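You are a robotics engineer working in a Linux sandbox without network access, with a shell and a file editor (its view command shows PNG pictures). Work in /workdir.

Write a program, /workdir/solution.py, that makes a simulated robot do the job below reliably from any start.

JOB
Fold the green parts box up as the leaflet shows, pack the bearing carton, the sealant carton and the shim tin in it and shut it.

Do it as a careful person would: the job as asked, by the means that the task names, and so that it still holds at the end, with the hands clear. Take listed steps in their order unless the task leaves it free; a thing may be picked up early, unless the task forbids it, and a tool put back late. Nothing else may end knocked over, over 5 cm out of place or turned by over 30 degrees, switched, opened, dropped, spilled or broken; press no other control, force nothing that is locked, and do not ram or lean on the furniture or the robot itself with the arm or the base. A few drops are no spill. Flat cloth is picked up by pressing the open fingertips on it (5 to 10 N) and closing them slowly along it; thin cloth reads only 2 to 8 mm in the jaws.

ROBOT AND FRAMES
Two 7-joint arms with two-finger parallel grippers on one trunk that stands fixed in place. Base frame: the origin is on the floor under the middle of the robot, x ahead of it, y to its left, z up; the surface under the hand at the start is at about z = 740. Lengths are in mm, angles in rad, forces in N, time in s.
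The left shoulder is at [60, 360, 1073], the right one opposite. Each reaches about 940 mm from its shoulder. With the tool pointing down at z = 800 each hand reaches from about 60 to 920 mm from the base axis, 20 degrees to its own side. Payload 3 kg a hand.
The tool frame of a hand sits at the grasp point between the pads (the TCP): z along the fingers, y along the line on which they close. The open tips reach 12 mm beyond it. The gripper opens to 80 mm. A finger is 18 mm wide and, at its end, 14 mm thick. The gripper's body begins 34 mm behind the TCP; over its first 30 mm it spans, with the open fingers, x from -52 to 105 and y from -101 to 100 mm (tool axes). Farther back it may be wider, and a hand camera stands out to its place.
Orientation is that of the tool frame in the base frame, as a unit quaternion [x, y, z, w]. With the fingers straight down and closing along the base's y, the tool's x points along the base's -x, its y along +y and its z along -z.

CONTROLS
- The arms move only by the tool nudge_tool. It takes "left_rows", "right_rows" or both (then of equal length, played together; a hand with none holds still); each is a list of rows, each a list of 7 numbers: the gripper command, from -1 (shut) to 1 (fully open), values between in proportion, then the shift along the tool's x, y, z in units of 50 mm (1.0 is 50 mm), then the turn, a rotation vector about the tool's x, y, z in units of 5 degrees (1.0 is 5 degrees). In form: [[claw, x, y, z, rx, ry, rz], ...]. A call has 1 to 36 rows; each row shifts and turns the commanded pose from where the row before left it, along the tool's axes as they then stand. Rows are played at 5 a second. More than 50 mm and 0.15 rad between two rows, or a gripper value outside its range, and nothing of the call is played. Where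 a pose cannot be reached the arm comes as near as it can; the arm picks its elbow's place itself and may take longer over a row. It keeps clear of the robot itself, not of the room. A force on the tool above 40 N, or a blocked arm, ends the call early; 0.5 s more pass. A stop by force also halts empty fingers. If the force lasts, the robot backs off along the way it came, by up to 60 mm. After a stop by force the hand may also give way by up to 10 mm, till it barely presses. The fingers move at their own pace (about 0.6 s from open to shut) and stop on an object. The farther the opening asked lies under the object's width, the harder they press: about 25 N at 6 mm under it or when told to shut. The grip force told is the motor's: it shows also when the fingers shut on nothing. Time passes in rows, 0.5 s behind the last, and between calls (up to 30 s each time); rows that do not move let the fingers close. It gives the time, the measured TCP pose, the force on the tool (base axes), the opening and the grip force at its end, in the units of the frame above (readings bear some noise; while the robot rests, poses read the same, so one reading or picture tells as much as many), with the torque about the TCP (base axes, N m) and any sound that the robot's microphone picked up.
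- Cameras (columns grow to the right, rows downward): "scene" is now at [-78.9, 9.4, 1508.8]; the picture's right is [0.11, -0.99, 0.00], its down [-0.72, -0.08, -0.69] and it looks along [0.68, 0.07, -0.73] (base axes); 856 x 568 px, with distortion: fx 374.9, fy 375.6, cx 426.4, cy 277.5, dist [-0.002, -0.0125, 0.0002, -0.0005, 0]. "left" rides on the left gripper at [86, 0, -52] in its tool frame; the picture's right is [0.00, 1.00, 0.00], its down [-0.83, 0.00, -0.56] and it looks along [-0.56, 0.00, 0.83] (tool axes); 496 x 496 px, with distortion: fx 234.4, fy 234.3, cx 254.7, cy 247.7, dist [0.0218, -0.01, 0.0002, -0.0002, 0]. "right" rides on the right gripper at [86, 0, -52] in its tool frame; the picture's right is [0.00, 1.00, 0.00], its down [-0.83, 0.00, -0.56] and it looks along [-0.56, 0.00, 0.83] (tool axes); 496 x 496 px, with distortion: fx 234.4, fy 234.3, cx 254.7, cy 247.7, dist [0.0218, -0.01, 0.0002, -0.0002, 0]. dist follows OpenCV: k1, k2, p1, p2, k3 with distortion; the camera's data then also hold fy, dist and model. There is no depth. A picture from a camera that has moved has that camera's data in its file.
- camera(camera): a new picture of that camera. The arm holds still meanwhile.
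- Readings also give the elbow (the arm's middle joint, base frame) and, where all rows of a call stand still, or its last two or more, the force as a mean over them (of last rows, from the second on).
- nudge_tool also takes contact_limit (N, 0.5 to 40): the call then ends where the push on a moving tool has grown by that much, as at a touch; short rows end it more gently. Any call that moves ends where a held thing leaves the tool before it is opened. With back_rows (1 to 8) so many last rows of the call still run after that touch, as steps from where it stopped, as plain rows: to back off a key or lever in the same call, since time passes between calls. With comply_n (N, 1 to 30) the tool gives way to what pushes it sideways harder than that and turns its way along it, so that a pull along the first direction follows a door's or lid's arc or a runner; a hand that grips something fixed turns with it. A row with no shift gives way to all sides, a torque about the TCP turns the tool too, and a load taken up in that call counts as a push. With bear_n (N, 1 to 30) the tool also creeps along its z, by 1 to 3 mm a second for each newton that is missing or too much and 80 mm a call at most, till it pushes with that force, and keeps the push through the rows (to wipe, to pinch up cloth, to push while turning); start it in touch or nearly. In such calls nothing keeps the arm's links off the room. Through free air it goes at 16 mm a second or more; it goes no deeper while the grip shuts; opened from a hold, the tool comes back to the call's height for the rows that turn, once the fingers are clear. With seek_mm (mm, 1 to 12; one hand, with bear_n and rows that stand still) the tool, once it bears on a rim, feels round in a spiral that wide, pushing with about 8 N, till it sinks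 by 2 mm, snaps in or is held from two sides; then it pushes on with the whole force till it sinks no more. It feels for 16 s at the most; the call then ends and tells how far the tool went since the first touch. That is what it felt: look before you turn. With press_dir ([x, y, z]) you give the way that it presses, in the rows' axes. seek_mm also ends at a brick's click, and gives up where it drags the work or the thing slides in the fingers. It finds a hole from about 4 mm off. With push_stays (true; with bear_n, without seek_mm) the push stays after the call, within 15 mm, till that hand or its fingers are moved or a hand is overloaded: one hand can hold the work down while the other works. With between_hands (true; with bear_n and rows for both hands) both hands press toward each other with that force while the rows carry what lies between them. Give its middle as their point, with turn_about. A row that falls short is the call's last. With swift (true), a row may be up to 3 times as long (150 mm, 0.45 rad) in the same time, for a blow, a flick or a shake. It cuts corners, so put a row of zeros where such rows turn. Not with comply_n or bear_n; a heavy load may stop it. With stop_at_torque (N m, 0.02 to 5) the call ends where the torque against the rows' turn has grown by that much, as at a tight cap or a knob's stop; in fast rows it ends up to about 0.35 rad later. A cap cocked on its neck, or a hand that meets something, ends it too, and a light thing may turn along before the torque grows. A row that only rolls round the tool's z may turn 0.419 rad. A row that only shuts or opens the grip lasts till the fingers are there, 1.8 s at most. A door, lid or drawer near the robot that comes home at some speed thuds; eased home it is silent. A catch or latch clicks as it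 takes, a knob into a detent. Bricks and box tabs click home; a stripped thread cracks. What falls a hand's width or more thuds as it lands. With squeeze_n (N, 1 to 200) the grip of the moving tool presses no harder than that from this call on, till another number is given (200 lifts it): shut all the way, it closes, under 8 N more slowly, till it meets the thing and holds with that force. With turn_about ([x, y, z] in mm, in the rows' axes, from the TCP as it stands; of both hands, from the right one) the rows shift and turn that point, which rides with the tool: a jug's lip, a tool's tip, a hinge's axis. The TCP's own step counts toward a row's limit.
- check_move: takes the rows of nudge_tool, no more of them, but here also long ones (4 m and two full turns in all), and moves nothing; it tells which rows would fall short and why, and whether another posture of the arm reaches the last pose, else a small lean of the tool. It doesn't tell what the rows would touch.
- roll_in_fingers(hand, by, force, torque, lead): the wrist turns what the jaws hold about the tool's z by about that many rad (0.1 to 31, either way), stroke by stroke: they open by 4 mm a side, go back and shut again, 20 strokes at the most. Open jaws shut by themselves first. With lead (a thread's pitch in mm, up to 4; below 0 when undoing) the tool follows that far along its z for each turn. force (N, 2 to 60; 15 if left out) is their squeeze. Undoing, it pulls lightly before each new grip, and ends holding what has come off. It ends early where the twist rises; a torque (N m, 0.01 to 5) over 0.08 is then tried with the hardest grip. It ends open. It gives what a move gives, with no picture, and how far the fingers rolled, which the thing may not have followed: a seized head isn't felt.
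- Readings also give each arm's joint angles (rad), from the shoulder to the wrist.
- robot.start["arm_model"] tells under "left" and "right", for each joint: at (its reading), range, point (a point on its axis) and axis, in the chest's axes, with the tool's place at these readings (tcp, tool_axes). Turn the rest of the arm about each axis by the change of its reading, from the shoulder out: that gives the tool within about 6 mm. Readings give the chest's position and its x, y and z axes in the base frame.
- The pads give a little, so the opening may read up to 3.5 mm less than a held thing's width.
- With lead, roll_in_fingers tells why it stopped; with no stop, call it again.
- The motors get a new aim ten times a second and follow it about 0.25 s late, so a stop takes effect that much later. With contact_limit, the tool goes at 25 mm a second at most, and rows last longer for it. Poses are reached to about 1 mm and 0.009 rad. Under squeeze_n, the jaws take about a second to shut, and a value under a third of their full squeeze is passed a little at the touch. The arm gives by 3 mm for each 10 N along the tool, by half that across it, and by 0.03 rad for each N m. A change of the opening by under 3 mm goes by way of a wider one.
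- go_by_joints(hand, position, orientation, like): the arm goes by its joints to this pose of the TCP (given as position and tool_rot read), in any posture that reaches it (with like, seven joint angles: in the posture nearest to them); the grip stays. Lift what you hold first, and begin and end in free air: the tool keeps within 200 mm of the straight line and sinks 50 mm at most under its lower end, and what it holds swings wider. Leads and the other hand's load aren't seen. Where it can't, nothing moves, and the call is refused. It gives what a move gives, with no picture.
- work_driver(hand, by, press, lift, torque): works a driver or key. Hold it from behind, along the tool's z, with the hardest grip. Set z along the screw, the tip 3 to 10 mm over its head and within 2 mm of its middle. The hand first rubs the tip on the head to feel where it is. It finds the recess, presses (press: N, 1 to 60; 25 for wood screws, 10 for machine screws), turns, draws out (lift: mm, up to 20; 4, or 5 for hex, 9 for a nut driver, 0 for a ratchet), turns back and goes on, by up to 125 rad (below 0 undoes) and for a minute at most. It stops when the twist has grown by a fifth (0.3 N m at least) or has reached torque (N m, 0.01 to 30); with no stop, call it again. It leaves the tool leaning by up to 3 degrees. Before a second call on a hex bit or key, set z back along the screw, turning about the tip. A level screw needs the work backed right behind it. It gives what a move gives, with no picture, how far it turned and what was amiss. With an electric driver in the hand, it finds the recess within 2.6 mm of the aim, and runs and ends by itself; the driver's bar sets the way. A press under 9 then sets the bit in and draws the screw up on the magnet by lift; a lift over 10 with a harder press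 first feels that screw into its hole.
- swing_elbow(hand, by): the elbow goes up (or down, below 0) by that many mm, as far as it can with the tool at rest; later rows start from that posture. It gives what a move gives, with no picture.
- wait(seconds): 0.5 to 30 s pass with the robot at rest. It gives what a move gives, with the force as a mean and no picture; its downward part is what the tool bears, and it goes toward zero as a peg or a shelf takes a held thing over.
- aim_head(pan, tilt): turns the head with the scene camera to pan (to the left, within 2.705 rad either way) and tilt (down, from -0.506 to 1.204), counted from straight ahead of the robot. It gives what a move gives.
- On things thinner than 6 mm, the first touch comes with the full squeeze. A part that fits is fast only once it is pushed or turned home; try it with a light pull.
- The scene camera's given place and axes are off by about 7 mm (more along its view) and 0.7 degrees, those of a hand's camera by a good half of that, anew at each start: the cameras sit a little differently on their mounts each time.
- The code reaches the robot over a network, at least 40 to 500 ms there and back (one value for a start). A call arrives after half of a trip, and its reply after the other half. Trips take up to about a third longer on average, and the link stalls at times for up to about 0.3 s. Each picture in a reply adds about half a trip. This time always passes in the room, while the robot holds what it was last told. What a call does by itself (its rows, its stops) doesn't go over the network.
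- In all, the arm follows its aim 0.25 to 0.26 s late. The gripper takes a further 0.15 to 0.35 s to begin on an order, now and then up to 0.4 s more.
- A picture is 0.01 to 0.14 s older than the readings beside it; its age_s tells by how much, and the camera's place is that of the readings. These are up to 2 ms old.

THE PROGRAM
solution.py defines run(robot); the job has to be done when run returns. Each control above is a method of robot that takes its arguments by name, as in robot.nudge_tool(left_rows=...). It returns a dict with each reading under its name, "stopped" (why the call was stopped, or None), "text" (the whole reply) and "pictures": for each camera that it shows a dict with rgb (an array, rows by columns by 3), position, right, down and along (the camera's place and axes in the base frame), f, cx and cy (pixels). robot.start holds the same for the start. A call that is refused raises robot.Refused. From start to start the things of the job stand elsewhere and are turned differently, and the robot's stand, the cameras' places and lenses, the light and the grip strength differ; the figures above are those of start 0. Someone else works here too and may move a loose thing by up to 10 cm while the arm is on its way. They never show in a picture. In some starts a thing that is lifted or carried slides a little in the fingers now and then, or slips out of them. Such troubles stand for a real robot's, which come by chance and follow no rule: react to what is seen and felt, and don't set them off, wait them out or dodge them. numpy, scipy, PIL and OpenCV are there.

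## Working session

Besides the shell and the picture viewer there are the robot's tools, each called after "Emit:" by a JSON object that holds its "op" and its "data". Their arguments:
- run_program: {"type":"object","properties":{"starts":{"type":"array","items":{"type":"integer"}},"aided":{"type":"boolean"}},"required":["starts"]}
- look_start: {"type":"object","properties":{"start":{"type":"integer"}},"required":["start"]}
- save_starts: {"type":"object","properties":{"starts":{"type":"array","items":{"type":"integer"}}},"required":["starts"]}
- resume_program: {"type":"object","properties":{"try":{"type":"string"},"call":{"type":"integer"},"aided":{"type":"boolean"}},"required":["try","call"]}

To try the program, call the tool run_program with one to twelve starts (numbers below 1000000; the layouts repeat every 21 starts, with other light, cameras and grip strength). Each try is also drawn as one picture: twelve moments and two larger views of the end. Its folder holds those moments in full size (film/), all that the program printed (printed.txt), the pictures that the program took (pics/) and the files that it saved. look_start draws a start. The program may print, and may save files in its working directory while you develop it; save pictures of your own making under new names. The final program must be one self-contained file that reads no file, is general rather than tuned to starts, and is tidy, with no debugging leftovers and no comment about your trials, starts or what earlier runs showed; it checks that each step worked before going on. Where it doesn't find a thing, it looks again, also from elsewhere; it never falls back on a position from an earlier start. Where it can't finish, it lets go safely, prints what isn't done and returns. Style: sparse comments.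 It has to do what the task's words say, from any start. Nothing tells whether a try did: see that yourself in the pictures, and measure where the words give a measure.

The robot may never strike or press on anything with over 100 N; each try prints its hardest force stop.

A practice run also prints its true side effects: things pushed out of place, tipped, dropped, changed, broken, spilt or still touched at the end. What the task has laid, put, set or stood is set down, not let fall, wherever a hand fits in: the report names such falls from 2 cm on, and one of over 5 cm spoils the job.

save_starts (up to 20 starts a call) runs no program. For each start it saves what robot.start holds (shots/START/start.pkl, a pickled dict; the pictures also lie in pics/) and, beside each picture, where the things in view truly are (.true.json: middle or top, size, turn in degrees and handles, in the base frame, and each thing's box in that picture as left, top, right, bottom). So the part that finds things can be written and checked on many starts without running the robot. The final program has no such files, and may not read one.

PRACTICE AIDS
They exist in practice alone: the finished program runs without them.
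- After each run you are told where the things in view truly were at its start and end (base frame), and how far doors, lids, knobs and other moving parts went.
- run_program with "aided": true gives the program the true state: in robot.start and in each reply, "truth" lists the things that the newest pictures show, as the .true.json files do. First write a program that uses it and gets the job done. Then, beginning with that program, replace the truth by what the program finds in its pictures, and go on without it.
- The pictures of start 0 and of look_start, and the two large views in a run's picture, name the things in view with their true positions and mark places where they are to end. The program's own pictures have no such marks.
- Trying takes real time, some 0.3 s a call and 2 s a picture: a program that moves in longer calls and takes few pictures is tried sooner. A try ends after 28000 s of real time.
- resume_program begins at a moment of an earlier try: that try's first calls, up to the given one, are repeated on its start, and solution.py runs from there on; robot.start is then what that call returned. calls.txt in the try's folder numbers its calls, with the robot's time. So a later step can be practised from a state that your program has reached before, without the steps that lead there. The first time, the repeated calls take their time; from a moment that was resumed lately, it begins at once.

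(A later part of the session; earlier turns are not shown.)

Emit:
{"op": "run_program", "data": {"starts": [65,66,67,68,69,70,71,72,73,74,75,76]}}

```text
start 65: the program ran to its end; ended at 1034 s after 395 calls; force stops 1, the hardest at 40 N; side effects: none; picture: runs/067_start65/film.png
truly, at the start (base frame, mm): green parts box middle [682.0, 163.0, 741.0], turned 4.0 degrees; bearing carton middle [619.0, -213.0, 749.0], turned -179.0 degrees; green parts box inside top [682.0, 165.0, 743.0], turned 4.0 degrees; sealant carton middle [574.0, -72.0, 750.0], turned 82.0 degrees; shim tin middle [826.0, -283.0, 749.0], turned -15.0 degrees; green parts box left back ear middle [555.0, 277.0, 741.0], turned to 0.0 degrees (shut 90.0, open 0.0); green parts box left side middle [564.0, 154.0, 741.0], turned to 0.0 degrees (shut 90.0, open 0.0); green parts box back wall middle [673.0, 286.0, 741.0], turned to -0.0 degrees (shut 90.0, open 0.0); green parts box left lid wing middle [556.0, 399.0, 741.0], turned to 0.0 degrees (shut 90.0, open 0.0); green parts box lid middle [664.0, 404.0, 741.0], turned to 0.0 degrees (shut 90.0, open 0.0); green parts box inner wall middle [696.0, -19.0, 741.0], turned to -0.0 degrees (shut 90.0, open 0.0); green parts box left front ear middle [573.0, 32.0, 741.0], turned to -0.0 degrees (shut 90.0, open 0.0); green parts box right back ear middle [791.0, 294.0, 741.0], turned to 0.0 degrees (shut 90.0, open 0.0); green parts box wall top middle [693.0, 10.0, 741.0], turned to -0.0 degrees (shut 90.0, open 0.0); green parts box front wall middle [691.0, 40.0, 741.0], turned to -0.0 degrees (shut 90.0, open 0.0); green parts box right side middle [800.0, 172.0, 741.0], turned to 0.0 degrees (shut 90.0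, open 0.0)
truly, at the end (base frame, mm): green parts box wall top middle [642.0, -127.0, 795.0], turned to 84.5 degrees (shut 90.0, open 0.0); green parts box left lid wing middle [556.0, -28.0, 773.0], turned to 88.0 degrees (shut 90.0, open 0.0); green parts box left side middle [552.0, -32.0, 768.0], turned to 89.4 degrees (shut 90.0, open 0.0); green parts box left back ear middle [583.0, 61.0, 768.0], turned to 89.5 degrees (shut 90.0, open 0.0); green parts box lid flap middle [642.0, -119.0, 771.0], turned to 87.0 degrees (shut 90.0, open 0.0); green parts box inner wall middle [642.0, -124.0, 769.0], turned to 94.7 degrees (shut 90.0, open 0.0); green parts box front wall middle [641.0, -131.0, 768.0], turned to 89.5 degrees (shut 90.0, open 0.0); green parts box lid middle [644.0, -27.0, 794.0], turned to 92.8 degrees (shut 90.0, open 0.0); green parts box back wall middle [646.0, 64.0, 768.0], turned to 87.7 degrees (shut 90.0, open 0.0); green parts box right side middle [735.0, -36.0, 768.0], turned to 89.4 degrees (shut 90.0, open 0.0)
truly, parts that move: green parts box left back ear turns from 90 (shut) to 0 (open) degrees: 0 at the start, -27.9 to 145.9 on the way, 89.5 at the end; green parts box left side turns from 90 (shut) to 0 (open) degrees: 0 at the start, 0 to 146.9 on the way, 89.4 at the end; green parts box back wall turns from 90 (shut) to 0 (open) degrees: -0 at the start, -1.4 to 90.5 on the way, 87.7 at the end; green parts box left lid wing turns from 90 (shut) to 0 (open) degrees: 0 at the start, 0 to 148.7 on the way, 88 at the end; green parts box lid turns from 90 (shut) to 0 (open) degrees: 0 at the start, -0.4 to 92.8 on the way, 92.8 at the end; green parts box inner wall turns from 90 (shut) to 0 (open) degrees: -0 at the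 start, -0.3 to 121 on the way, 94.7 at the end; green parts box left front ear turns from 90 (shut) to 0 (open) degrees: -0 at the start, -27.9 to 144.1 on the way, 89.6 at the end; green parts box right back ear turns from 90 (shut) to 0 (open) degrees: 0 at the start, -28.9 to 142 on the way, 89.6 at the end
The box is folded, packed and shut.

start 66: the program ran to its end; ended at 64 s after 26 calls; force stops 0; side effects: none; picture: runs/067_start66/film.png
truly, at the start (base frame, mm): green parts box middle [713.0, 41.0, 741.0], turned -1.0 degrees; bearing carton middle [582.0, -162.0, 749.0], turned 28.0 degrees; green parts box inside top [713.0, 43.0, 743.0], turned -1.0 degrees; sealant carton middle [629.0, -271.0, 750.0], turned 36.0 degrees; shim tin middle [930.0, -207.0, 749.0], turned -5.0 degrees; green parts box left back ear middle [597.0, 165.0, 741.0], turned to 0.0 degrees (shut 90.0, open 0.0); green parts box left lid wing middle [608.0, 287.0, 741.0], turned to 0.0 degrees (shut 90.0, open 0.0); green parts box inner wall middle [711.0, -142.0, 741.0], turned to -0.0 degrees (shut 90.0, open 0.0); green parts box wall top middle [712.0, -112.0, 741.0], turned to -0.0 degrees (shut 90.0, open 0.0); green parts box left side middle [595.0, 42.0, 741.0], turned to 0.0 degrees (shut 90.0, open 0.0); green parts box left front ear middle [594.0, -80.0, 741.0], turned to -0.0 degrees (shut 90.0, open 0.0); green parts box back wall middle [715.0, 164.0, 741.0], turned to -0.0 degrees (shut 90.0, open 0.0); green parts box front wall middle [712.0, -82.0, 741.0], turned to -0.0 degrees (shut 90.0, open 0.0); green parts box lid middle [716.0, 282.0, 741.0], turned to 0.0 degrees (shut 90.0, open 0.0); selector rail middle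 [620.0, -625.0, 759.0], turned -90.0 degrees; green parts box lid flap middle [717.0, 396.0, 741.0], turned to 0.0 degrees (shut 90.0, open 0.0)
truly, at the end (base frame, mm): green parts box middle [713.0, 41.0, 741.0], turned -1.0 degrees; bearing carton middle [582.0, -162.0, 749.0], turned 28.0 degrees; green parts box inside top [713.0, 43.0, 743.0], turned -1.0 degrees; sealant carton middle [629.0, -271.0, 750.0], turned 36.0 degrees; shim tin middle [930.0, -207.0, 749.0], turned -5.0 degrees; green parts box left lid wing middle [608.0, 287.0, 741.0], turned to 0.0 degrees (shut 90.0, open 0.0); green parts box lid flap middle [717.0, 396.0, 741.0], turned to 0.0 degrees (shut 90.0, open 0.0); green parts box lid middle [716.0, 282.0, 741.0], turned to 0.0 degrees (shut 90.0, open 0.0); green parts box left front ear middle [594.0, -80.0, 741.0], turned to -0.0 degrees (shut 90.0, open 0.0); green parts box left back ear middle [597.0, 165.0, 741.0], turned to 0.0 degrees (shut 90.0, open 0.0); green parts box inner wall middle [711.0, -142.0, 741.0], turned to -0.0 degrees (shut 90.0, open 0.0); green parts box wall top middle [712.0, -112.0, 741.0], turned to -0.0 degrees (shut 90.0, open 0.0); green parts box front wall middle [712.0, -82.0, 741.0], turned to -0.0 degrees (shut 90.0, open 0.0); green parts box back wall middle [715.0, 164.0, 741.0], turned to -0.0 degrees (shut 90.0, open 0.0); green parts box right lid wing middle [824.0, 285.0, 741.0], turned to 0.0 degrees (shut 90.0, open 0.0); green parts box left side middle [595.0, 42.0, 741.0], turned to 0.0 degrees (shut 90.0, open 0.0)
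truly, parts that move: green parts box left back ear turns from 90 (shut) to 0 (open) degrees: 0 at the start, 0 to 0 on the way, 0 at the end; green parts box left lid wing turns from 90 (shut) to 0 (open) degrees: 0 at the start, 0 to 0 on the way, 0 at the end; green parts box inner wall turns from 90 (shut) to 0 (open) degrees: -0 at the start, -0 to -0 on the way, -0 at the end; green parts box wall top turns from 90 (shut) to 0 (open) degrees: -0 at the start, -0 to -0 on the way, -0 at the end; green parts box left side turns from 90 (shut) to 0 (open) degrees: 0 at the start, 0 to 0 on the way, 0 at the end; green parts box left front ear turns from 90 (shut) to 0 (open) degrees: -0 at the start, -0 to -0 on the way, -0 at the end; green parts box back wall turns from 90 (shut) to 0 (open) degrees: -0 at the start, -0 to -0 on the way, -0 at the end; green parts box front wall turns from 90 (shut) to 0 (open) degrees: -0 at the start, -0 to -0 on the way, -0 at the end
Not done: fold the box, pack it, shut it (the bearing carton lies where it cannot be moved).

start 67: the program ran to its end; ended at 943 s after 421 calls; force stops 0; side effects: none; picture: runs/067_start67/film.png
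truly, at the start (base frame, mm): green parts box middle [718.0, 161.0, 741.0], turned -8.0 degrees; bearing carton middle [707.0, -130.0, 749.0], turned 48.0 degrees; green parts box inside top [718.0, 162.0, 743.0], turned -8.0 degrees; sealant carton middle [818.0, -137.0, 750.0], turned 145.0 degrees; shim tin middle [815.0, -269.0, 749.0], turned 160.0 degrees; green parts box left side middle [600.0, 176.0, 741.0], turned to 0.0 degrees (shut 90.0, open 0.0); green parts box left front ear middle [584.0, 55.0, 741.0], turned to -0.0 degrees (shut 90.0, open 0.0); green parts box left back ear middle [617.0, 298.0, 741.0], turned to 0.0 degrees (shut 90.0, open 0.0); green parts box front wall middle [701.0, 38.0, 741.0], turned to -0.0 degrees (shut 90.0, open 0.0); green parts box back wall middle [734.0, 283.0, 741.0], turned to -0.0 degrees (shut 90.0, open 0.0); green parts box wall top middle [697.0, 9.0, 741.0], turned to -0.0 degrees (shut 90.0, open 0.0); green parts box inner wall middle [693.0, -20.0, 741.0], turned to -0.0 degrees (shut 90.0, open 0.0); green parts box right side middle [835.0, 145.0, 741.0], turned to 0.0 degrees (shut 90.0, open 0.0); green parts box left lid wing middle [643.0, 417.0, 741.0], turned to 0.0 degrees (shut 90.0, open 0.0); green parts box right front ear middle [818.0, 24.0, 741.0], turned to -0.0 degrees (shut 90.0, open 0.0); green parts box right back ear middle [851.0, 266.0, 741.0], turned to 0.0 degrees (shut 90.0, open 0.0)
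truly, at the end (base frame, mm): green parts box middle [651.0, -35.0, 741.0], turned 0.0 degrees; green parts box wall top middle [651.0, -129.0, 795.0], turned to 84.9 degrees (shut 90.0, open 0.0); green parts box left lid wing middle [563.0, -32.0, 774.0], turned to 87.9 degrees (shut 90.0, open 0.0); green parts box left side middle [559.0, -35.0, 768.0], turned to 89.2 degrees (shut 90.0, open 0.0); green parts box lid flap middle [651.0, -120.0, 774.0], turned to 87.7 degrees (shut 90.0, open 0.0); green parts box left back ear middle [588.0, 58.0, 768.0], turned to 89.5 degrees (shut 90.0, open 0.0); green parts box lid middle [651.0, -28.0, 795.0], turned to 92.0 degrees (shut 90.0, open 0.0); green parts box inner wall middle [651.0, -125.0, 769.0], turned to 94.3 degrees (shut 90.0, open 0.0); green parts box front wall middle [651.0, -132.0, 768.0], turned to 89.5 degrees (shut 90.0, open 0.0); green parts box back wall middle [651.0, 62.0, 768.0], turned to 87.6 degrees (shut 90.0, open 0.0); green parts box right side middle [743.0, -35.0, 768.0], turned to 89.2 degrees (shut 90.0, open 0.0)
truly, parts that move: green parts box left side turns from 90 (shut) to 0 (open) degrees: 0 at the start, 0 to 146.9 on the way, 89.2 at the end; green parts box left front ear turns from 90 (shut) to 0 (open) degrees: -0 at the start, -27.9 to 143.2 on the way, 89.6 at the end; green parts box left back ear turns from 90 (shut) to 0 (open) degrees: 0 at the start, -27.9 to 143.7 on the way, 89.5 at the end; green parts box front wall turns from 90 (shut) to 0 (open) degrees: -0 at the start, -0 to 91.1 on the way, 89.5 at the end; green parts box back wall turns from 90 (shut) to 0 (open) degrees: -0 at the start, -1.3 to 90.5 on the way, 87.6 at the end; green parts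 box wall top turns from 90 (shut) to 0 (open) degrees: -0 at the start, -0.5 to 89.4 on the way, 84.9 at the end; green parts box inner wall turns from 90 (shut) to 0 (open) degrees: -0 at the start, -0.2 to 121.5 on the way, 94.3 at the end; green parts box right side turns from 90 (shut) to 0 (open) degrees: 0 at the start, 0 to 146.9 on the way, 89.2 at the end
The box is folded, packed and shut.

start 68: the program ran to its end; ended at 947 s after 409 calls; force stops 1, the hardest at 40 N; side effects: none; picture: runs/067_start68/film.png
truly, at the start (base frame, mm): green parts box middle [704.0, 273.0, 741.0], turned 19.0 degrees; bearing carton middle [578.0, 50.0, 749.0], turned -155.0 degrees; green parts box inside top [704.0, 274.0, 743.0], turned 19.0 degrees; sealant carton middle [726.0, -88.0, 750.0], turned 59.0 degrees; shim tin middle [903.0, -90.0, 749.0], turned -134.0 degrees; green parts box left back ear middle [552.0, 350.0, 741.0], turned to 0.0 degrees (shut 90.0, open 0.0); green parts box back wall middle [664.0, 389.0, 741.0], turned to -0.0 degrees (shut 90.0, open 0.0); green parts box left side middle [593.0, 234.0, 741.0], turned to 0.0 degrees (shut 90.0, open 0.0); green parts box left lid wing middle [522.0, 468.0, 741.0], turned to 0.0 degrees (shut 90.0, open 0.0); green parts box lid middle [625.0, 500.0, 741.0], turned to 0.0 degrees (shut 90.0, open 0.0); green parts box right back ear middle [775.0, 427.0, 741.0], turned to 0.0 degrees (shut 90.0, open 0.0); green parts box left front ear middle [633.0, 118.0, 741.0], turned to -0.0 degrees (shut 90.0, open 0.0); green parts box right lid wing middle [726.0, 539.0, 741.0], turned to 0.0 degrees (shut 90.0, open 0.0); green parts box lid flap middle [588.0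, 608.0, 741.0], turned to 0.0 degrees (shut 90.0, open 0.0); green parts box right side middle [816.0, 311.0, 741.0], turned to 0.0 degrees (shut 90.0, open 0.0); green parts box front wall middle [745.0, 156.0, 741.0], turned to -0.0 degrees (shut 90.0, open 0.0)
truly, at the end (base frame, mm): green parts box wall top middle [652.0, -127.0, 795.0], turned to 84.0 degrees (shut 90.0, open 0.0); green parts box left lid wing middle [563.0, -30.0, 773.0], turned to 88.0 degrees (shut 90.0, open 0.0); green parts box left side middle [559.0, -34.0, 768.0], turned to 89.3 degrees (shut 90.0, open 0.0); green parts box lid flap middle [651.0, -118.0, 771.0], turned to 87.1 degrees (shut 90.0, open 0.0); green parts box left back ear middle [587.0, 60.0, 768.0], turned to 89.5 degrees (shut 90.0, open 0.0); green parts box inner wall middle [652.0, -123.0, 769.0], turned to 95.2 degrees (shut 90.0, open 0.0); green parts box front wall middle [652.0, -130.0, 768.0], turned to 89.5 degrees (shut 90.0, open 0.0); green parts box lid middle [651.0, -26.0, 794.0], turned to 92.7 degrees (shut 90.0, open 0.0); green parts box back wall middle [650.0, 64.0, 768.0], turned to 87.6 degrees (shut 90.0, open 0.0); green parts box right side middle [743.0, -32.0, 768.0], turned to 89.3 degrees (shut 90.0, open 0.0)
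truly, parts that move: green parts box left back ear turns from 90 (shut) to 0 (open) degrees: 0 at the start, -30.7 to 145.5 on the way, 89.5 at the end; green parts box back wall turns from 90 (shut) to 0 (open) degrees: -0 at the start, -1.6 to 90.5 on the way, 87.6 at the end; green parts box left side turns from 90 (shut) to 0 (open) degrees: 0 at the start, 0 to 147.5 on the way, 89.3 at the end; green parts box left lid wing turns from 90 (shut) to 0 (open) degrees: 0 at the start, 0 to 147.6 on the way, 88 at the end; green parts box lid turns from 90 (shut) to 0 (open) degrees: 0 at the start, -0.6 to 92.7 on the way, 92.7 at the end; green parts box right back ear turns from 90 (shut) to 0 (open) degrees: 0 at the start, -27.9 to 142.6 on the way, 89.6 at the end; green parts box left front ear turns from 90 (shut) to 0 (open) degrees: -0 at the start, -29.4 to 144.8 on the way, 89.6 at the end; green parts box right lid wing turns from 90 (shut) to 0 (open) degrees: 0 at the start, 0 to 153.1 on the way, 89.9 at the end
The box is folded, packed and shut.

start 69: the program ran to its end; ended at 1322 s after 499 calls; force stops 0; side effects: none; picture: runs/067_start69/film.png
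truly, at the start (base frame, mm): green parts box middle [707.0, 368.0, 741.0], turned 6.0 degrees; bearing carton middle [634.0, 63.0, 749.0], turned -98.0 degrees; green parts box inside top [707.0, 369.0, 743.0], turned 6.0 degrees; sealant carton middle [850.0, 75.0, 750.0], turned 167.0 degrees; shim tin middle [755.0, -35.0, 749.0], turned 65.0 degrees; green parts box left side middle [590.0, 355.0, 741.0], turned to 0.0 degrees (shut 90.0, open 0.0); green parts box left front ear middle [603.0, 233.0, 741.0], turned to -0.0 degrees (shut 90.0, open 0.0); green parts box left back ear middle [576.0, 477.0, 741.0], turned to 0.0 degrees (shut 90.0, open 0.0); green parts box front wall middle [721.0, 245.0, 741.0], turned to -0.0 degrees (shut 90.0, open 0.0); green parts box wall top middle [724.0, 215.0, 741.0], turned to -0.0 degrees (shut 90.0, open 0.0); green parts box inner wall middle [727.0, 186.0, 741.0], turned to -0.0 degrees (shut 90.0, open 0.0)
truly, at the end (base frame, mm): green parts box wall top middle [633.0, -133.0, 795.0], turned to 83.9 degrees (shut 90.0, open 0.0); green parts box left lid wing middle [550.0, -32.0, 773.0], turned to 88.9 degrees (shut 90.0, open 0.0); green parts box left side middle [546.0, -35.0, 768.0], turned to 89.3 degrees (shut 90.0, open 0.0); green parts box lid flap middle [633.0, -125.0, 772.0], turned to 87.3 degrees (shut 90.0, open 0.0); green parts box left back ear middle [580.0, 57.0, 768.0], turned to 89.5 degrees (shut 90.0, open 0.0); green parts box inner wall middle [633.0, -129.0, 769.0], turned to 95.3 degrees (shut 90.0, open 0.0); green parts box lid middle [638.0, -33.0, 794.0], turned to 92.4 degrees (shut 90.0, open 0.0); green parts box front wall middle [633.0, -137.0, 768.0], turned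 to 89.5 degrees (shut 90.0, open 0.0); green parts box back wall middle [642.0, 58.0, 768.0], turned to 87.6 degrees (shut 90.0, open 0.0); green parts box right side middle [729.0, -44.0, 768.0], turned to 89.3 degrees (shut 90.0, open 0.0); selector rail middle [626.0, -425.0, 759.0], turned -90.0 degrees; selector rail middle [670.0, -425.0, 759.0], turned -90.0 degrees; selector rail middle [714.0, -425.0, 759.0], turned -90.0 degrees
truly, parts that move: green parts box left side turns from 90 (shut) to 0 (open) degrees: 0 at the start, 0 to 147 on the way, 89.3 at the end; green parts box left front ear turns from 90 (shut) to 0 (open) degrees: -0 at the start, -28.3 to 143.6 on the way, 89.9 at the end; green parts box left back ear turns from 90 (shut) to 0 (open) degrees: 0 at the start, -28.3 to 139 on the way, 89.5 at the end; green parts box front wall turns from 90 (shut) to 0 (open) degrees: -0 at the start, -0 to 91 on the way, 89.5 at the end; green parts box wall top turns from 90 (shut) to 0 (open) degrees: -0 at the start, -0.4 to 88.9 on the way, 83.9 at the end; green parts box inner wall turns from 90 (shut) to 0 (open) degrees: -0 at the start, -0.1 to 120.4 on the way, 95.3 at the end; green parts box lid turns from 90 (shut) to 0 (open) degrees: 0 at the start, -0.3 to 92.4 on the way, 92.4 at the end; green parts box back wall turns from 90 (shut) to 0 (open) degrees: -0 at the start, -1.3 to 90.5 on the way, 87.6 at the end
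The box is folded, packed and shut.

start 70: the program ran to its end; ended at 987 s after 388 calls; force stops 0; side effects: none; picture: runs/067_start70/film.png
truly, at the start (base frame, mm): green parts box middle [677.0, 252.0, 741.0], turned -18.0 degrees; bearing carton middle [627.0, 6.0, 749.0], turned -129.0 degrees; green parts box inside top [677.0, 253.0, 743.0], turned -18.0 degrees; sealant carton middle [759.0, -120.0, 750.0], turned 41.0 degrees; shim tin middle [715.0, 4.0, 749.0], turned 60.0 degrees; green parts box left side middle [564.0, 289.0, 741.0], turned to 0.0 degrees (shut 90.0, open 0.0); green parts box left back ear middle [603.0, 405.0, 741.0], turned to 0.0 degrees (shut 90.0, open 0.0); green parts box back wall middle [715.0, 369.0, 741.0], turned to -0.0 degrees (shut 90.0, open 0.0); green parts box left front ear middle [526.0, 173.0, 741.0], turned to -0.0 degrees (shut 90.0, open 0.0); green parts box front wall middle [638.0, 135.0, 741.0], turned to -0.0 degrees (shut 90.0, open 0.0); green parts box right side middle [789.0, 215.0, 741.0], turned to 0.0 degrees (shut 90.0, open 0.0); green parts box wall top middle [628.0, 106.0, 741.0], turned to -0.0 degrees (shut 90.0, open 0.0); green parts box left lid wing middle [651.0, 518.0, 741.0], turned to 0.0 degrees (shut 90.0, open 0.0); green parts box right back ear middle [827.0, 331.0, 741.0], turned to 0.0 degrees (shut 90.0, open 0.0); green parts box lid middle [753.0, 481.0, 741.0], turned to 0.0 degrees (shut 90.0, open 0.0); green parts box inner wall middle [619.0, 79.0, 741.0], turned to -0.0 degrees (shut 90.0, open 0.0)
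truly, at the end (base frame, mm): green parts box wall top middle [635.0, -129.0, 795.0], turned to 75.6 degrees (shut 90.0, open 0.0); green parts box left lid wing middle [552.0, -28.0, 774.0], turned to 87.9 degrees (shut 90.0, open 0.0); green parts box left side middle [548.0, -31.0, 768.0], turned to 89.2 degrees (shut 90.0, open 0.0); green parts box left back ear middle [581.0, 61.0, 768.0], turned to 89.7 degrees (shut 90.0, open 0.0); green parts box lid flap middle [636.0, -121.0, 774.0], turned to 87.7 degrees (shut 90.0, open 0.0); green parts box inner wall middle [635.0, -125.0, 770.0], turned to 103.4 degrees (shut 90.0, open 0.0); green parts box lid middle [640.0, -28.0, 795.0], turned to 92.0 degrees (shut 90.0, open 0.0); green parts box front wall middle [635.0, -132.0, 768.0], turned to 89.7 degrees (shut 90.0, open 0.0); green parts box back wall middle [644.0, 62.0, 768.0], turned to 87.6 degrees (shut 90.0, open 0.0); green parts box right lid wing middle [727.0, -36.0, 774.0], turned to 87.9 degrees (shut 90.0, open 0.0); green parts box right side middle [731.0, -40.0, 768.0], turned to 89.2 degrees (shut 90.0, open 0.0); selector rail middle [576.0, -475.0, 759.0], turned -90.0 degrees; selector rail middle [620.0, -475.0, 759.0], turned -90.0 degrees
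truly, parts that move: green parts box left side turns from 90 (shut) to 0 (open) degrees: 0 at the start, 0 to 147 on the way, 89.2 at the end; green parts box left back ear turns from 90 (shut) to 0 (open) degrees: 0 at the start, -28.2 to 143.1 on the way, 89.7 at the end; green parts box back wall turns from 90 (shut) to 0 (open) degrees: -0 at the start, -1.3 to 90.5 on the way, 87.6 at the end; green parts box left front ear turns from 90 (shut) to 0 (open) degrees: -0 at the start, -28.2 to 143.9 on the way, 89.6 at the end; green parts box front wall turns from 90 (shut) to 0 (open) degrees: -0 at the start, -0.1 to 91 on the way, 89.7 at the end; green parts box right side turns from 90 (shut) to 0 (open) degrees: 0 at the start, 0 to 147.1 on the way, 89.2 at the end; green parts box wall top turns from 90 (shut) to 0 (open) degrees: -0 at the start, -0.7 to 80.3 on the way, 75.6 at the end; green parts box left lid wing turns from 90 (shut) to 0 (open) degrees: 0 at the start, 0 to 148.7 on the way, 87.9 at the end
The box is folded, packed and shut.

start 71: the program ran to its end; ended at 985 s after 428 calls; force stops 1, the hardest at 40 N; side effects: none; picture: runs/067_start71/film.png
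truly, at the start (base frame, mm): green parts box middle [662.0, 212.0, 741.0], turned 20.0 degrees; bearing carton middle [658.0, -197.0, 749.0], turned -42.0 degrees; green parts box inside top [661.0, 214.0, 743.0], turned 20.0 degrees; sealant carton middle [797.0, -155.0, 750.0], turned 109.0 degrees; shim tin middle [569.0, -96.0, 749.0], turned 148.0 degrees; green parts box back wall middle [619.0, 328.0, 741.0], turned to -0.0 degrees (shut 90.0, open 0.0); green parts box left back ear middle [508.0, 286.0, 741.0], turned to 0.0 degrees (shut 90.0, open 0.0); green parts box lid middle [577.0, 438.0, 741.0], turned to -0.0 degrees (shut 90.0, open 0.0); green parts box left lid wing middle [475.0, 404.0, 741.0], turned to 0.0 degrees (shut 90.0, open 0.0); green parts box left side middle [551.0, 171.0, 741.0], turned to 0.0 degrees (shut 90.0, open 0.0); green parts box right back ear middle [730.0, 368.0, 741.0], turned to 0.0 degrees (shut 90.0, open 0.0); green parts box right lid wing middle [677.0, 479.0, 741.0], turned to 0.0 degrees (shut 90.0, open 0.0); green parts box right side middle [773.0, 254.0, 741.0], turned to 0.0 degrees (shut 90.0, open 0.0); green parts box inner wall middle [726.0, 41.0, 741.0], turned to -0.0 degrees (shut 90.0, open 0.0); green parts box lid flap middle [538.0, 545.0, 741.0], turned to 0.0 degrees (shut 90.0, open 0.0); selector rail middle [664.0, -525.0, 759.0], turned -90.0 degrees
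truly, at the end (base frame, mm): green parts box wall top middle [635.0, -129.0, 795.0], turned to 84.3 degrees (shut 90.0, open 0.0); green parts box left lid wing middle [553.0, -27.0, 773.0], turned to 88.0 degrees (shut 90.0, open 0.0); green parts box left side middle [548.0, -31.0, 768.0], turned to 89.3 degrees (shut 90.0, open 0.0); green parts box left back ear middle [582.0, 61.0, 768.0], turned to 89.6 degrees (shut 90.0, open 0.0); green parts box lid flap middle [636.0, -121.0, 771.0], turned to 87.1 degrees (shut 90.0, open 0.0); green parts box inner wall middle [635.0, -125.0, 769.0], turned to 94.9 degrees (shut 90.0, open 0.0); green parts box front wall middle [635.0, -132.0, 768.0], turned to 89.5 degrees (shut 90.0, open 0.0); green parts box lid middle [640.0, -29.0, 794.0], turned to 92.7 degrees (shut 90.0, open 0.0); green parts box back wall middle [645.0, 62.0, 768.0], turned to 87.6 degrees (shut 90.0, open 0.0); green parts box right side middle [732.0, -40.0, 768.0], turned to 89.3 degrees (shut 90.0, open 0.0)
truly, parts that move: green parts box back wall turns from 90 (shut) to 0 (open) degrees: -0 at the start, -1.4 to 90.5 on the way, 87.6 at the end; green parts box left back ear turns from 90 (shut) to 0 (open) degrees: 0 at the start, -28.2 to 142.2 on the way, 89.6 at the end; green parts box lid turns from 90 (shut) to 0 (open) degrees: -0 at the start, -0.4 to 92.7 on the way, 92.7 at the end; green parts box left lid wing turns from 90 (shut) to 0 (open) degrees: 0 at the start, 0 to 149.2 on the way, 88 at the end; green parts box left side turns from 90 (shut) to 0 (open) degrees: 0 at the start, 0 to 147 on the way, 89.3 at the end; green parts box right back ear turns from 90 (shut) to 0 (open) degrees: 0 at the start,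 -27.9 to 144.2 on the way, 89.6 at the end; green parts box right lid wing turns from 90 (shut) to 0 (open) degrees: 0 at the start, 0 to 149.1 on the way, 88 at the end; green parts box right side turns from 90 (shut) to 0 (open) degrees: 0 at the start, 0 to 146.7 on the way, 89.3 at the end
The box is folded, packed and shut.

start 72: the program ran to its end; ended at 988 s after 413 calls; force stops 0; side effects: none; picture: runs/067_start72/film.png
truly, at the start (base frame, mm): green parts box middle [657.0, 243.0, 741.0], turned 10.0 degrees; bearing carton middle [821.0, -80.0, 749.0], turned -153.0 degrees; green parts box inside top [657.0, 244.0, 743.0], turned 10.0 degrees; sealant carton middle [632.0, -89.0, 750.0], turned -68.0 degrees; shim tin middle [729.0, -87.0, 749.0], turned -113.0 degrees; green parts box back wall middle [636.0, 364.0, 741.0], turned to -0.0 degrees (shut 90.0, open 0.0); green parts box left back ear middle [520.0, 343.0, 741.0], turned to 0.0 degrees (shut 90.0, open 0.0); green parts box left side middle [541.0, 222.0, 741.0], turned to 0.0 degrees (shut 90.0, open 0.0); green parts box lid middle [616.0, 480.0, 741.0], turned to 0.0 degrees (shut 90.0, open 0.0); green parts box left lid wing middle [509.0, 465.0, 741.0], turned to 0.0 degrees (shut 90.0, open 0.0); green parts box right back ear middle [752.0, 383.0, 741.0], turned to 0.0 degrees (shut 90.0, open 0.0); green parts box right side middle [773.0, 263.0, 741.0], turned to 0.0 degrees (shut 90.0, open 0.0); green parts box right lid wing middle [722.0, 502.0, 741.0], turned to 0.0 degrees (shut 90.0, open 0.0); green parts box front wall middle [678.0, 121.0, 741.0], turned to -0.0 degrees (shut 90.0, open 0.0); green parts box lid flap middle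 [597.0, 592.0, 741.0], turned to 0.0 degrees (shut 90.0, open 0.0); green parts box left front ear middle [562.0, 102.0, 741.0], turned to -0.0 degrees (shut 90.0, open 0.0)
truly, at the end (base frame, mm): green parts box wall top middle [636.0, -131.0, 795.0], turned to 84.2 degrees (shut 90.0, open 0.0); green parts box left lid wing middle [555.0, -29.0, 774.0], turned to 87.9 degrees (shut 90.0, open 0.0); green parts box left side middle [550.0, -32.0, 768.0], turned to 89.3 degrees (shut 90.0, open 0.0); green parts box left back ear middle [585.0, 59.0, 768.0], turned to 89.5 degrees (shut 90.0, open 0.0); green parts box lid flap middle [637.0, -123.0, 773.0], turned to 87.6 degrees (shut 90.0, open 0.0); green parts box inner wall middle [637.0, -127.0, 769.0], turned to 95.0 degrees (shut 90.0, open 0.0); green parts box front wall middle [636.0, -134.0, 768.0], turned to 89.5 degrees (shut 90.0, open 0.0); green parts box lid middle [642.0, -31.0, 795.0], turned to 92.1 degrees (shut 90.0, open 0.0); green parts box back wall middle [648.0, 60.0, 768.0], turned to 87.6 degrees (shut 90.0, open 0.0); green parts box right side middle [734.0, -43.0, 768.0], turned to 89.3 degrees (shut 90.0, open 0.0)
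truly, parts that move: green parts box back wall turns from 90 (shut) to 0 (open) degrees: -0 at the start, -1.3 to 90.5 on the way, 87.6 at the end; green parts box left back ear turns from 90 (shut) to 0 (open) degrees: 0 at the start, -27.9 to 144.3 on the way, 89.5 at the end; green parts box left side turns from 90 (shut) to 0 (open) degrees: 0 at the start, 0 to 146.8 on the way, 89.3 at the end; green parts box lid turns from 90 (shut) to 0 (open) degrees: 0 at the start, -0.8 to 92.1 on the way, 92.1 at the end; green parts box left lid wing turns from 90 (shut) to 0 (open) degrees: 0 at the start, 0 to 147.3 on the way, 87.9 at the end; green parts box right back ear turns from 90 (shut) to 0 (open) degrees: 0 at the start, -29.8 to 143.4 on the way, 89.5 at the end; green parts box right side turns from 90 (shut) to 0 (open) degrees: 0 at the start, 0 to 147.5 on the way, 89.3 at the end; green parts box right lid wing turns from 90 (shut) to 0 (open) degrees: 0 at the start, 0 to 149.6 on the way, 88.3 at the end
The box is folded, packed and shut.

start 73: the program ran to its end; ended at 934 s after 400 calls; force stops 0; side effects: none; picture: runs/067_start73/film.png
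truly, at the start (base frame, mm): green parts box middle [645.0, 199.0, 741.0], turned -2.0 degrees; bearing carton middle [709.0, -209.0, 749.0], turned -118.0 degrees; green parts box inside top [645.0, 200.0, 743.0], turned -2.0 degrees; sealant carton middle [870.0, -15.0, 750.0], turned 166.0 degrees; shim tin middle [820.0, -253.0, 749.0], turned -165.0 degrees; green parts box left side middle [527.0, 203.0, 741.0], turned to -0.0 degrees (shut 90.0, open 0.0); green parts box left back ear middle [532.0, 325.0, 741.0], turned to 0.0 degrees (shut 90.0, open 0.0); green parts box back wall middle [650.0, 322.0, 741.0], turned to -0.0 degrees (shut 90.0, open 0.0); green parts box left front ear middle [523.0, 81.0, 741.0], turned to -0.0 degrees (shut 90.0, open 0.0); green parts box front wall middle [641.0, 76.0, 741.0], turned to -0.0 degrees (shut 90.0, open 0.0); green parts box left lid wing middle [546.0, 447.0, 741.0], turned to 0.0 degrees (shut 90.0, open 0.0); green parts box wall top middle [640.0, 46.0, 741.0], turned to -0.0 degrees (shut 90.0, open 0.0); green parts box right side middle [763.0, 195.0, 741.0], turned to 0.0 degrees (shut 90.0, open 0.0); green parts box lid middle [654.0, 440.0, 741.0], turned to 0.0 degrees (shut 90.0, open 0.0); green parts box right back ear middle [768.0, 317.0, 741.0], turned to 0.0 degrees (shut 90.0, open 0.0); green parts box inner wall middle [639.0, 16.0, 741.0], turned to -0.0 degrees (shut 90.0, open 0.0)
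truly, at the end (base frame, mm): green parts box middle [641.0, -34.0, 741.0], turned -3.0 degrees; green parts box wall top middle [636.0, -127.0, 795.0], turned to 85.1 degrees (shut 90.0, open 0.0); green parts box left lid wing middle [553.0, -26.0, 774.0], turned to 87.9 degrees (shut 90.0, open 0.0); green parts box left side middle [549.0, -29.0, 768.0], turned to 89.3 degrees (shut 90.0, open 0.0); green parts box lid flap middle [636.0, -119.0, 773.0], turned to 87.4 degrees (shut 90.0, open 0.0); green parts box left back ear middle [583.0, 63.0, 768.0], turned to 89.4 degrees (shut 90.0, open 0.0); green parts box inner wall middle [636.0, -123.0, 769.0], turned to 94.1 degrees (shut 90.0, open 0.0); green parts box lid middle [641.0, -27.0, 795.0], turned to 92.3 degrees (shut 90.0, open 0.0); green parts box front wall middle [636.0, -131.0, 768.0], turned to 89.5 degrees (shut 90.0, open 0.0); green parts box back wall middle [646.0, 64.0, 768.0], turned to 87.6 degrees (shut 90.0, open 0.0); green parts box right side middle [733.0, -39.0, 768.0], turned to 89.3 degrees (shut 90.0, open 0.0)
truly, parts that move: green parts box left side turns from 90 (shut) to 0 (open) degrees: -0 at the start, -0 to 147.7 on the way, 89.3 at the end; green parts box left back ear turns from 90 (shut) to 0 (open) degrees: 0 at the start, -31.7 to 144.3 on the way, 89.4 at the end; green parts box back wall turns from 90 (shut) to 0 (open) degrees: -0 at the start, -1.3 to 90.5 on the way, 87.6 at the end; green parts box left front ear turns from 90 (shut) to 0 (open) degrees: -0 at the start, -30.2 to 142.3 on the way, 89.6 at the end; green parts box front wall turns from 90 (shut) to 0 (open) degrees: -0 at the start, -0 to 91.1 on the way, 89.5 at the end; green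 parts box left lid wing turns from 90 (shut) to 0 (open) degrees: 0 at the start, 0 to 147.6 on the way, 87.9 at the end; green parts box wall top turns from 90 (shut) to 0 (open) degrees: -0 at the start, -0.5 to 89.1 on the way, 85.1 at the end; green parts box right side turns from 90 (shut) to 0 (open) degrees: 0 at the start, 0 to 146.9 on the way, 89.3 at the end
The box is folded, packed and shut.

start 74: the program ran to its end; ended at 1102 s after 482 calls; force stops 0; side effects: none; picture: runs/067_start74/film.png
truly, at the start (base frame, mm): green parts box middle [731.0, 233.0, 741.0], turned 7.0 degrees; bearing carton middle [734.0, -72.0, 749.0], turned 59.0 degrees; green parts box inside top [730.0, 235.0, 743.0], turned 7.0 degrees; sealant carton middle [570.0, -160.0, 750.0], turned 88.0 degrees; shim tin middle [642.0, -54.0, 749.0], turned -46.0 degrees; green parts box left back ear middle [598.0, 340.0, 741.0], turned to 0.0 degrees (shut 90.0, open 0.0); green parts box left side middle [613.0, 219.0, 741.0], turned to 0.0 degrees (shut 90.0, open 0.0); green parts box back wall middle [715.0, 356.0, 741.0], turned to -0.0 degrees (shut 90.0, open 0.0); green parts box left lid wing middle [593.0, 463.0, 741.0], turned to 0.0 degrees (shut 90.0, open 0.0); green parts box left front ear middle [629.0, 97.0, 741.0], turned to -0.0 degrees (shut 90.0, open 0.0); green parts box lid middle [701.0, 473.0, 741.0], turned to 0.0 degrees (shut 90.0, open 0.0); green parts box front wall middle [746.0, 111.0, 741.0], turned to -0.0 degrees (shut 90.0, open 0.0); green parts box wall top middle [750.0, 81.0, 741.0], turned to -0.0 degrees (shut 90.0, open 0.0); green parts box right back ear middle [832.0, 370.0, 741.0], turned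 to 0.0 degrees (shut 90.0, open 0.0); green parts box right side middle [848.0, 248.0, 741.0], turned to 0.0 degrees (shut 90.0, open 0.0); green parts box inner wall middle [753.0, 52.0, 741.0], turned to -0.0 degrees (shut 90.0, open 0.0)
truly, at the end (base frame, mm): green parts box wall top middle [647.0, -128.0, 795.0], turned to 83.7 degrees (shut 90.0, open 0.0); green parts box left lid wing middle [560.0, -31.0, 773.0], turned to 88.0 degrees (shut 90.0, open 0.0); green parts box left side middle [556.0, -35.0, 768.0], turned to 89.3 degrees (shut 90.0, open 0.0); green parts box left back ear middle [585.0, 59.0, 768.0], turned to 89.6 degrees (shut 90.0, open 0.0); green parts box lid flap middle [647.0, -120.0, 771.0], turned to 87.1 degrees (shut 90.0, open 0.0); green parts box inner wall middle [647.0, -124.0, 769.0], turned to 95.5 degrees (shut 90.0, open 0.0); green parts box front wall middle [647.0, -131.0, 768.0], turned to 89.5 degrees (shut 90.0, open 0.0); green parts box lid middle [647.0, -27.0, 794.0], turned to 92.7 degrees (shut 90.0, open 0.0); green parts box back wall middle [647.0, 63.0, 768.0], turned to 87.6 degrees (shut 90.0, open 0.0); green parts box right side middle [739.0, -34.0, 768.0], turned to 89.3 degrees (shut 90.0, open 0.0)
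truly, parts that move: green parts box left back ear turns from 90 (shut) to 0 (open) degrees: 0 at the start, -30.2 to 142.6 on the way, 89.6 at the end; green parts box left side turns from 90 (shut) to 0 (open) degrees: 0 at the start, 0 to 147.4 on the way, 89.3 at the end; green parts box back wall turns from 90 (shut) to 0 (open) degrees: -0 at the start, -1 to 90.5 on the way, 87.6 at the end; green parts box left lid wing turns from 90 (shut) to 0 (open) degrees: 0 at the start, 0 to 149.2 on the way, 88 at the end; green parts box left front ear turns from 90 (shut) to 0 (open) degrees: -0 at the start, -29.9 to 143.4 on the way, 89.9 at the end; green parts box lid turns from 90 (shut) to 0 (open) degrees: 0 at the start, -0.1 to 92.7 on the way, 92.7 at the end; green parts box front wall turns from 90 (shut) to 0 (open) degrees: -0 at the start, -0 to 91.3 on the way, 89.5 at the end; green parts box wall top turns from 90 (shut) to 0 (open) degrees: -0 at the start, -0.4 to 88.9 on the way, 83.7 at the end
The box is folded, packed and shut.

start 75: the program ran to its end; ended at 912 s after 402 calls; force stops 0; side effects: none; picture: runs/067_start75/film.png
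truly, at the start (base frame, mm): green parts box middle [747.0, 283.0, 741.0], turned -5.0 degrees; bearing carton middle [616.0, -78.0, 749.0], turned -137.0 degrees; green parts box inside top [748.0, 285.0, 743.0], turned -5.0 degrees; sealant carton middle [755.0, -84.0, 750.0], turned -136.0 degrees; shim tin middle [756.0, 32.0, 749.0], turned 44.0 degrees; selector rail middle [664.0, -425.0, 759.0], turned -90.0 degrees; selector rail middle [620.0, -425.0, 759.0], turned -90.0 degrees; selector rail middle [576.0, -425.0, 759.0], turned -90.0 degrees; green parts box left side middle [630.0, 293.0, 741.0], turned to 0.0 degrees (shut 90.0, open 0.0); green parts box left front ear middle [620.0, 171.0, 741.0], turned to -0.0 degrees (shut 90.0, open 0.0); green parts box left back ear middle [640.0, 415.0, 741.0], turned to 0.0 degrees (shut 90.0, open 0.0); green parts box front wall middle [737.0, 161.0, 741.0], turned to -0.0 degrees (shut 90.0, open 0.0); green parts box inner wall middle [733.0, 102.0, 741.0], turned to -0.0 degrees (shut 90.0, open 0.0); green parts box wall top middle [735.0, 131.0, 741.0], turned to -0.0 degrees (shut 90.0, open 0.0)
truly, at the end (base frame, mm): green parts box wall top middle [633.0, -129.0, 795.0], turned to 83.6 degrees (shut 90.0, open 0.0); green parts box left lid wing middle [550.0, -28.0, 773.0], turned to 88.0 degrees (shut 90.0, open 0.0); green parts box left side middle [546.0, -31.0, 768.0], turned to 89.3 degrees (shut 90.0, open 0.0); green parts box lid flap middle [634.0, -121.0, 772.0], turned to 87.2 degrees (shut 90.0, open 0.0); green parts box left back ear middle [580.0, 61.0, 768.0], turned to 89.5 degrees (shut 90.0, open 0.0); green parts box inner wall middle [633.0, -125.0, 769.0],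 turned to 95.6 degrees (shut 90.0, open 0.0); green parts box front wall middle [633.0, -132.0, 768.0], turned to 89.5 degrees (shut 90.0, open 0.0); green parts box lid middle [638.0, -28.0, 794.0], turned to 92.5 degrees (shut 90.0, open 0.0); green parts box back wall middle [643.0, 62.0, 768.0], turned to 87.6 degrees (shut 90.0, open 0.0); green parts box right side middle [729.0, -40.0, 768.0], turned to 89.3 degrees (shut 90.0, open 0.0); selector rail middle [576.0, -425.0, 759.0], turned -90.0 degrees; selector rail middle [620.0, -425.0, 759.0], turned -90.0 degrees; selector rail middle [664.0, -425.0, 759.0], turned -90.0 degrees
truly, parts that move: green parts box left side turns from 90 (shut) to 0 (open) degrees: 0 at the start, 0 to 147.5 on the way, 89.3 at the end; green parts box left front ear turns from 90 (shut) to 0 (open) degrees: -0 at the start, -29.9 to 143.8 on the way, 89.6 at the end; green parts box left back ear turns from 90 (shut) to 0 (open) degrees: 0 at the start, -30.5 to 144.1 on the way, 89.5 at the end; green parts box front wall turns from 90 (shut) to 0 (open) degrees: -0 at the start, -0 to 91.1 on the way, 89.5 at the end; green parts box inner wall turns from 90 (shut) to 0 (open) degrees: -0 at the start, -0.3 to 121 on the way, 95.6 at the end; green parts box wall top turns from 90 (shut) to 0 (open) degrees: -0 at the start, -0.5 to 88.9 on the way, 83.6 at the end; green parts box left lid wing turns from 90 (shut) to 0 (open) degrees: 0 at the start, 0 to 147.7 on the way, 88 at the end; green parts box lid turns from 90 (shut) to 0 (open) degrees: 0 at the start, -0.7 to 92.5 on the way, 92.5 at the end
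The box is folded, packed and shut.

start 76: the program ran to its end; ended at 980 s after 379 calls; force stops 0; side effects: none; picture: runs/067_start76/film.png
truly, at the start (base frame, mm): green parts box middle [700.0, 177.0, 741.0], turned 13.0 degrees; bearing carton middle [737.0, -258.0, 749.0], turned 177.0 degrees; green parts box inside top [700.0, 178.0, 743.0], turned 13.0 degrees; sealant carton middle [842.0, -138.0, 750.0], turned 157.0 degrees; shim tin middle [639.0, -94.0, 749.0], turned -170.0 degrees; green parts box left back ear middle [557.0, 269.0, 741.0], turned to 0.0 degrees (shut 90.0, open 0.0); green parts box left side middle [585.0, 150.0, 741.0], turned to 0.0 degrees (shut 90.0, open 0.0); green parts box back wall middle [672.0, 297.0, 741.0], turned to -0.0 degrees (shut 90.0, open 0.0); green parts box left lid wing middle [540.0, 391.0, 741.0], turned to 0.0 degrees (shut 90.0, open 0.0); green parts box left front ear middle [613.0, 31.0, 741.0], turned to -0.0 degrees (shut 90.0, open 0.0); green parts box lid middle [646.0, 412.0, 741.0], turned to 0.0 degrees (shut 90.0, open 0.0); green parts box front wall middle [728.0, 57.0, 741.0], turned to -0.0 degrees (shut 90.0, open 0.0); green parts box inner wall middle [742.0, -1.0, 741.0], turned to -0.0 degrees (shut 90.0, open 0.0); green parts box wall top middle [735.0, 28.0, 741.0], turned to -0.0 degrees (shut 90.0, open 0.0); green parts box right back ear middle [787.0, 323.0, 741.0], turned to 0.0 degrees (shut 90.0, open 0.0); green parts box right side middle [815.0, 203.0, 741.0], turned to 0.0 degrees (shut 90.0, open 0.0)
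truly, at the end (base frame, mm): green parts box wall top middle [656.0, -128.0, 795.0], turned to 84.8 degrees (shut 90.0, open 0.0); green parts box left lid wing middle [566.0, -33.0, 773.0], turned to 88.0 degrees (shut 90.0, open 0.0); green parts box left side middle [562.0, -37.0, 768.0], turned to 89.3 degrees (shut 90.0, open 0.0); green parts box lid flap middle [656.0, -120.0, 772.0], turned to 87.2 degrees (shut 90.0, open 0.0); green parts box left back ear middle [590.0, 57.0, 768.0], turned to 89.5 degrees (shut 90.0, open 0.0); green parts box inner wall middle [656.0, -124.0, 769.0], turned to 94.4 degrees (shut 90.0, open 0.0); green parts box front wall middle [656.0, -132.0, 768.0], turned to 89.5 degrees (shut 90.0, open 0.0); green parts box lid middle [654.0, -28.0, 794.0], turned to 92.5 degrees (shut 90.0, open 0.0); green parts box back wall middle [652.0, 63.0, 768.0], turned to 87.6 degrees (shut 90.0, open 0.0); green parts box right side middle [746.0, -33.0, 768.0], turned to 89.3 degrees (shut 90.0, open 0.0)
truly, parts that move: green parts box left back ear turns from 90 (shut) to 0 (open) degrees: 0 at the start, -27 to 142.3 on the way, 89.5 at the end; green parts box left side turns from 90 (shut) to 0 (open) degrees: 0 at the start, 0 to 146 on the way, 89.3 at the end; green parts box back wall turns from 90 (shut) to 0 (open) degrees: -0 at the start, -1.4 to 90.5 on the way, 87.6 at the end; green parts box left lid wing turns from 90 (shut) to 0 (open) degrees: 0 at the start, -0.1 to 148.6 on the way, 88 at the end; green parts box left front ear turns from 90 (shut) to 0 (open) degrees: -0 at the start, -27 to 143.2 on the way, 89.6 at the end; green parts box lid turns from 90 (shut) to 0 (open) degrees: 0 at the start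, -1.4 to 92.5 on the way, 92.5 at the end; green parts box front wall turns from 90 (shut) to 0 (open) degrees: -0 at the start, -0.2 to 91.5 on the way, 89.5 at the end; green parts box inner wall turns from 90 (shut) to 0 (open) degrees: -0 at the start, -0.1 to 121.2 on the way, 94.4 at the end
The box is folded, packed and shut.
```

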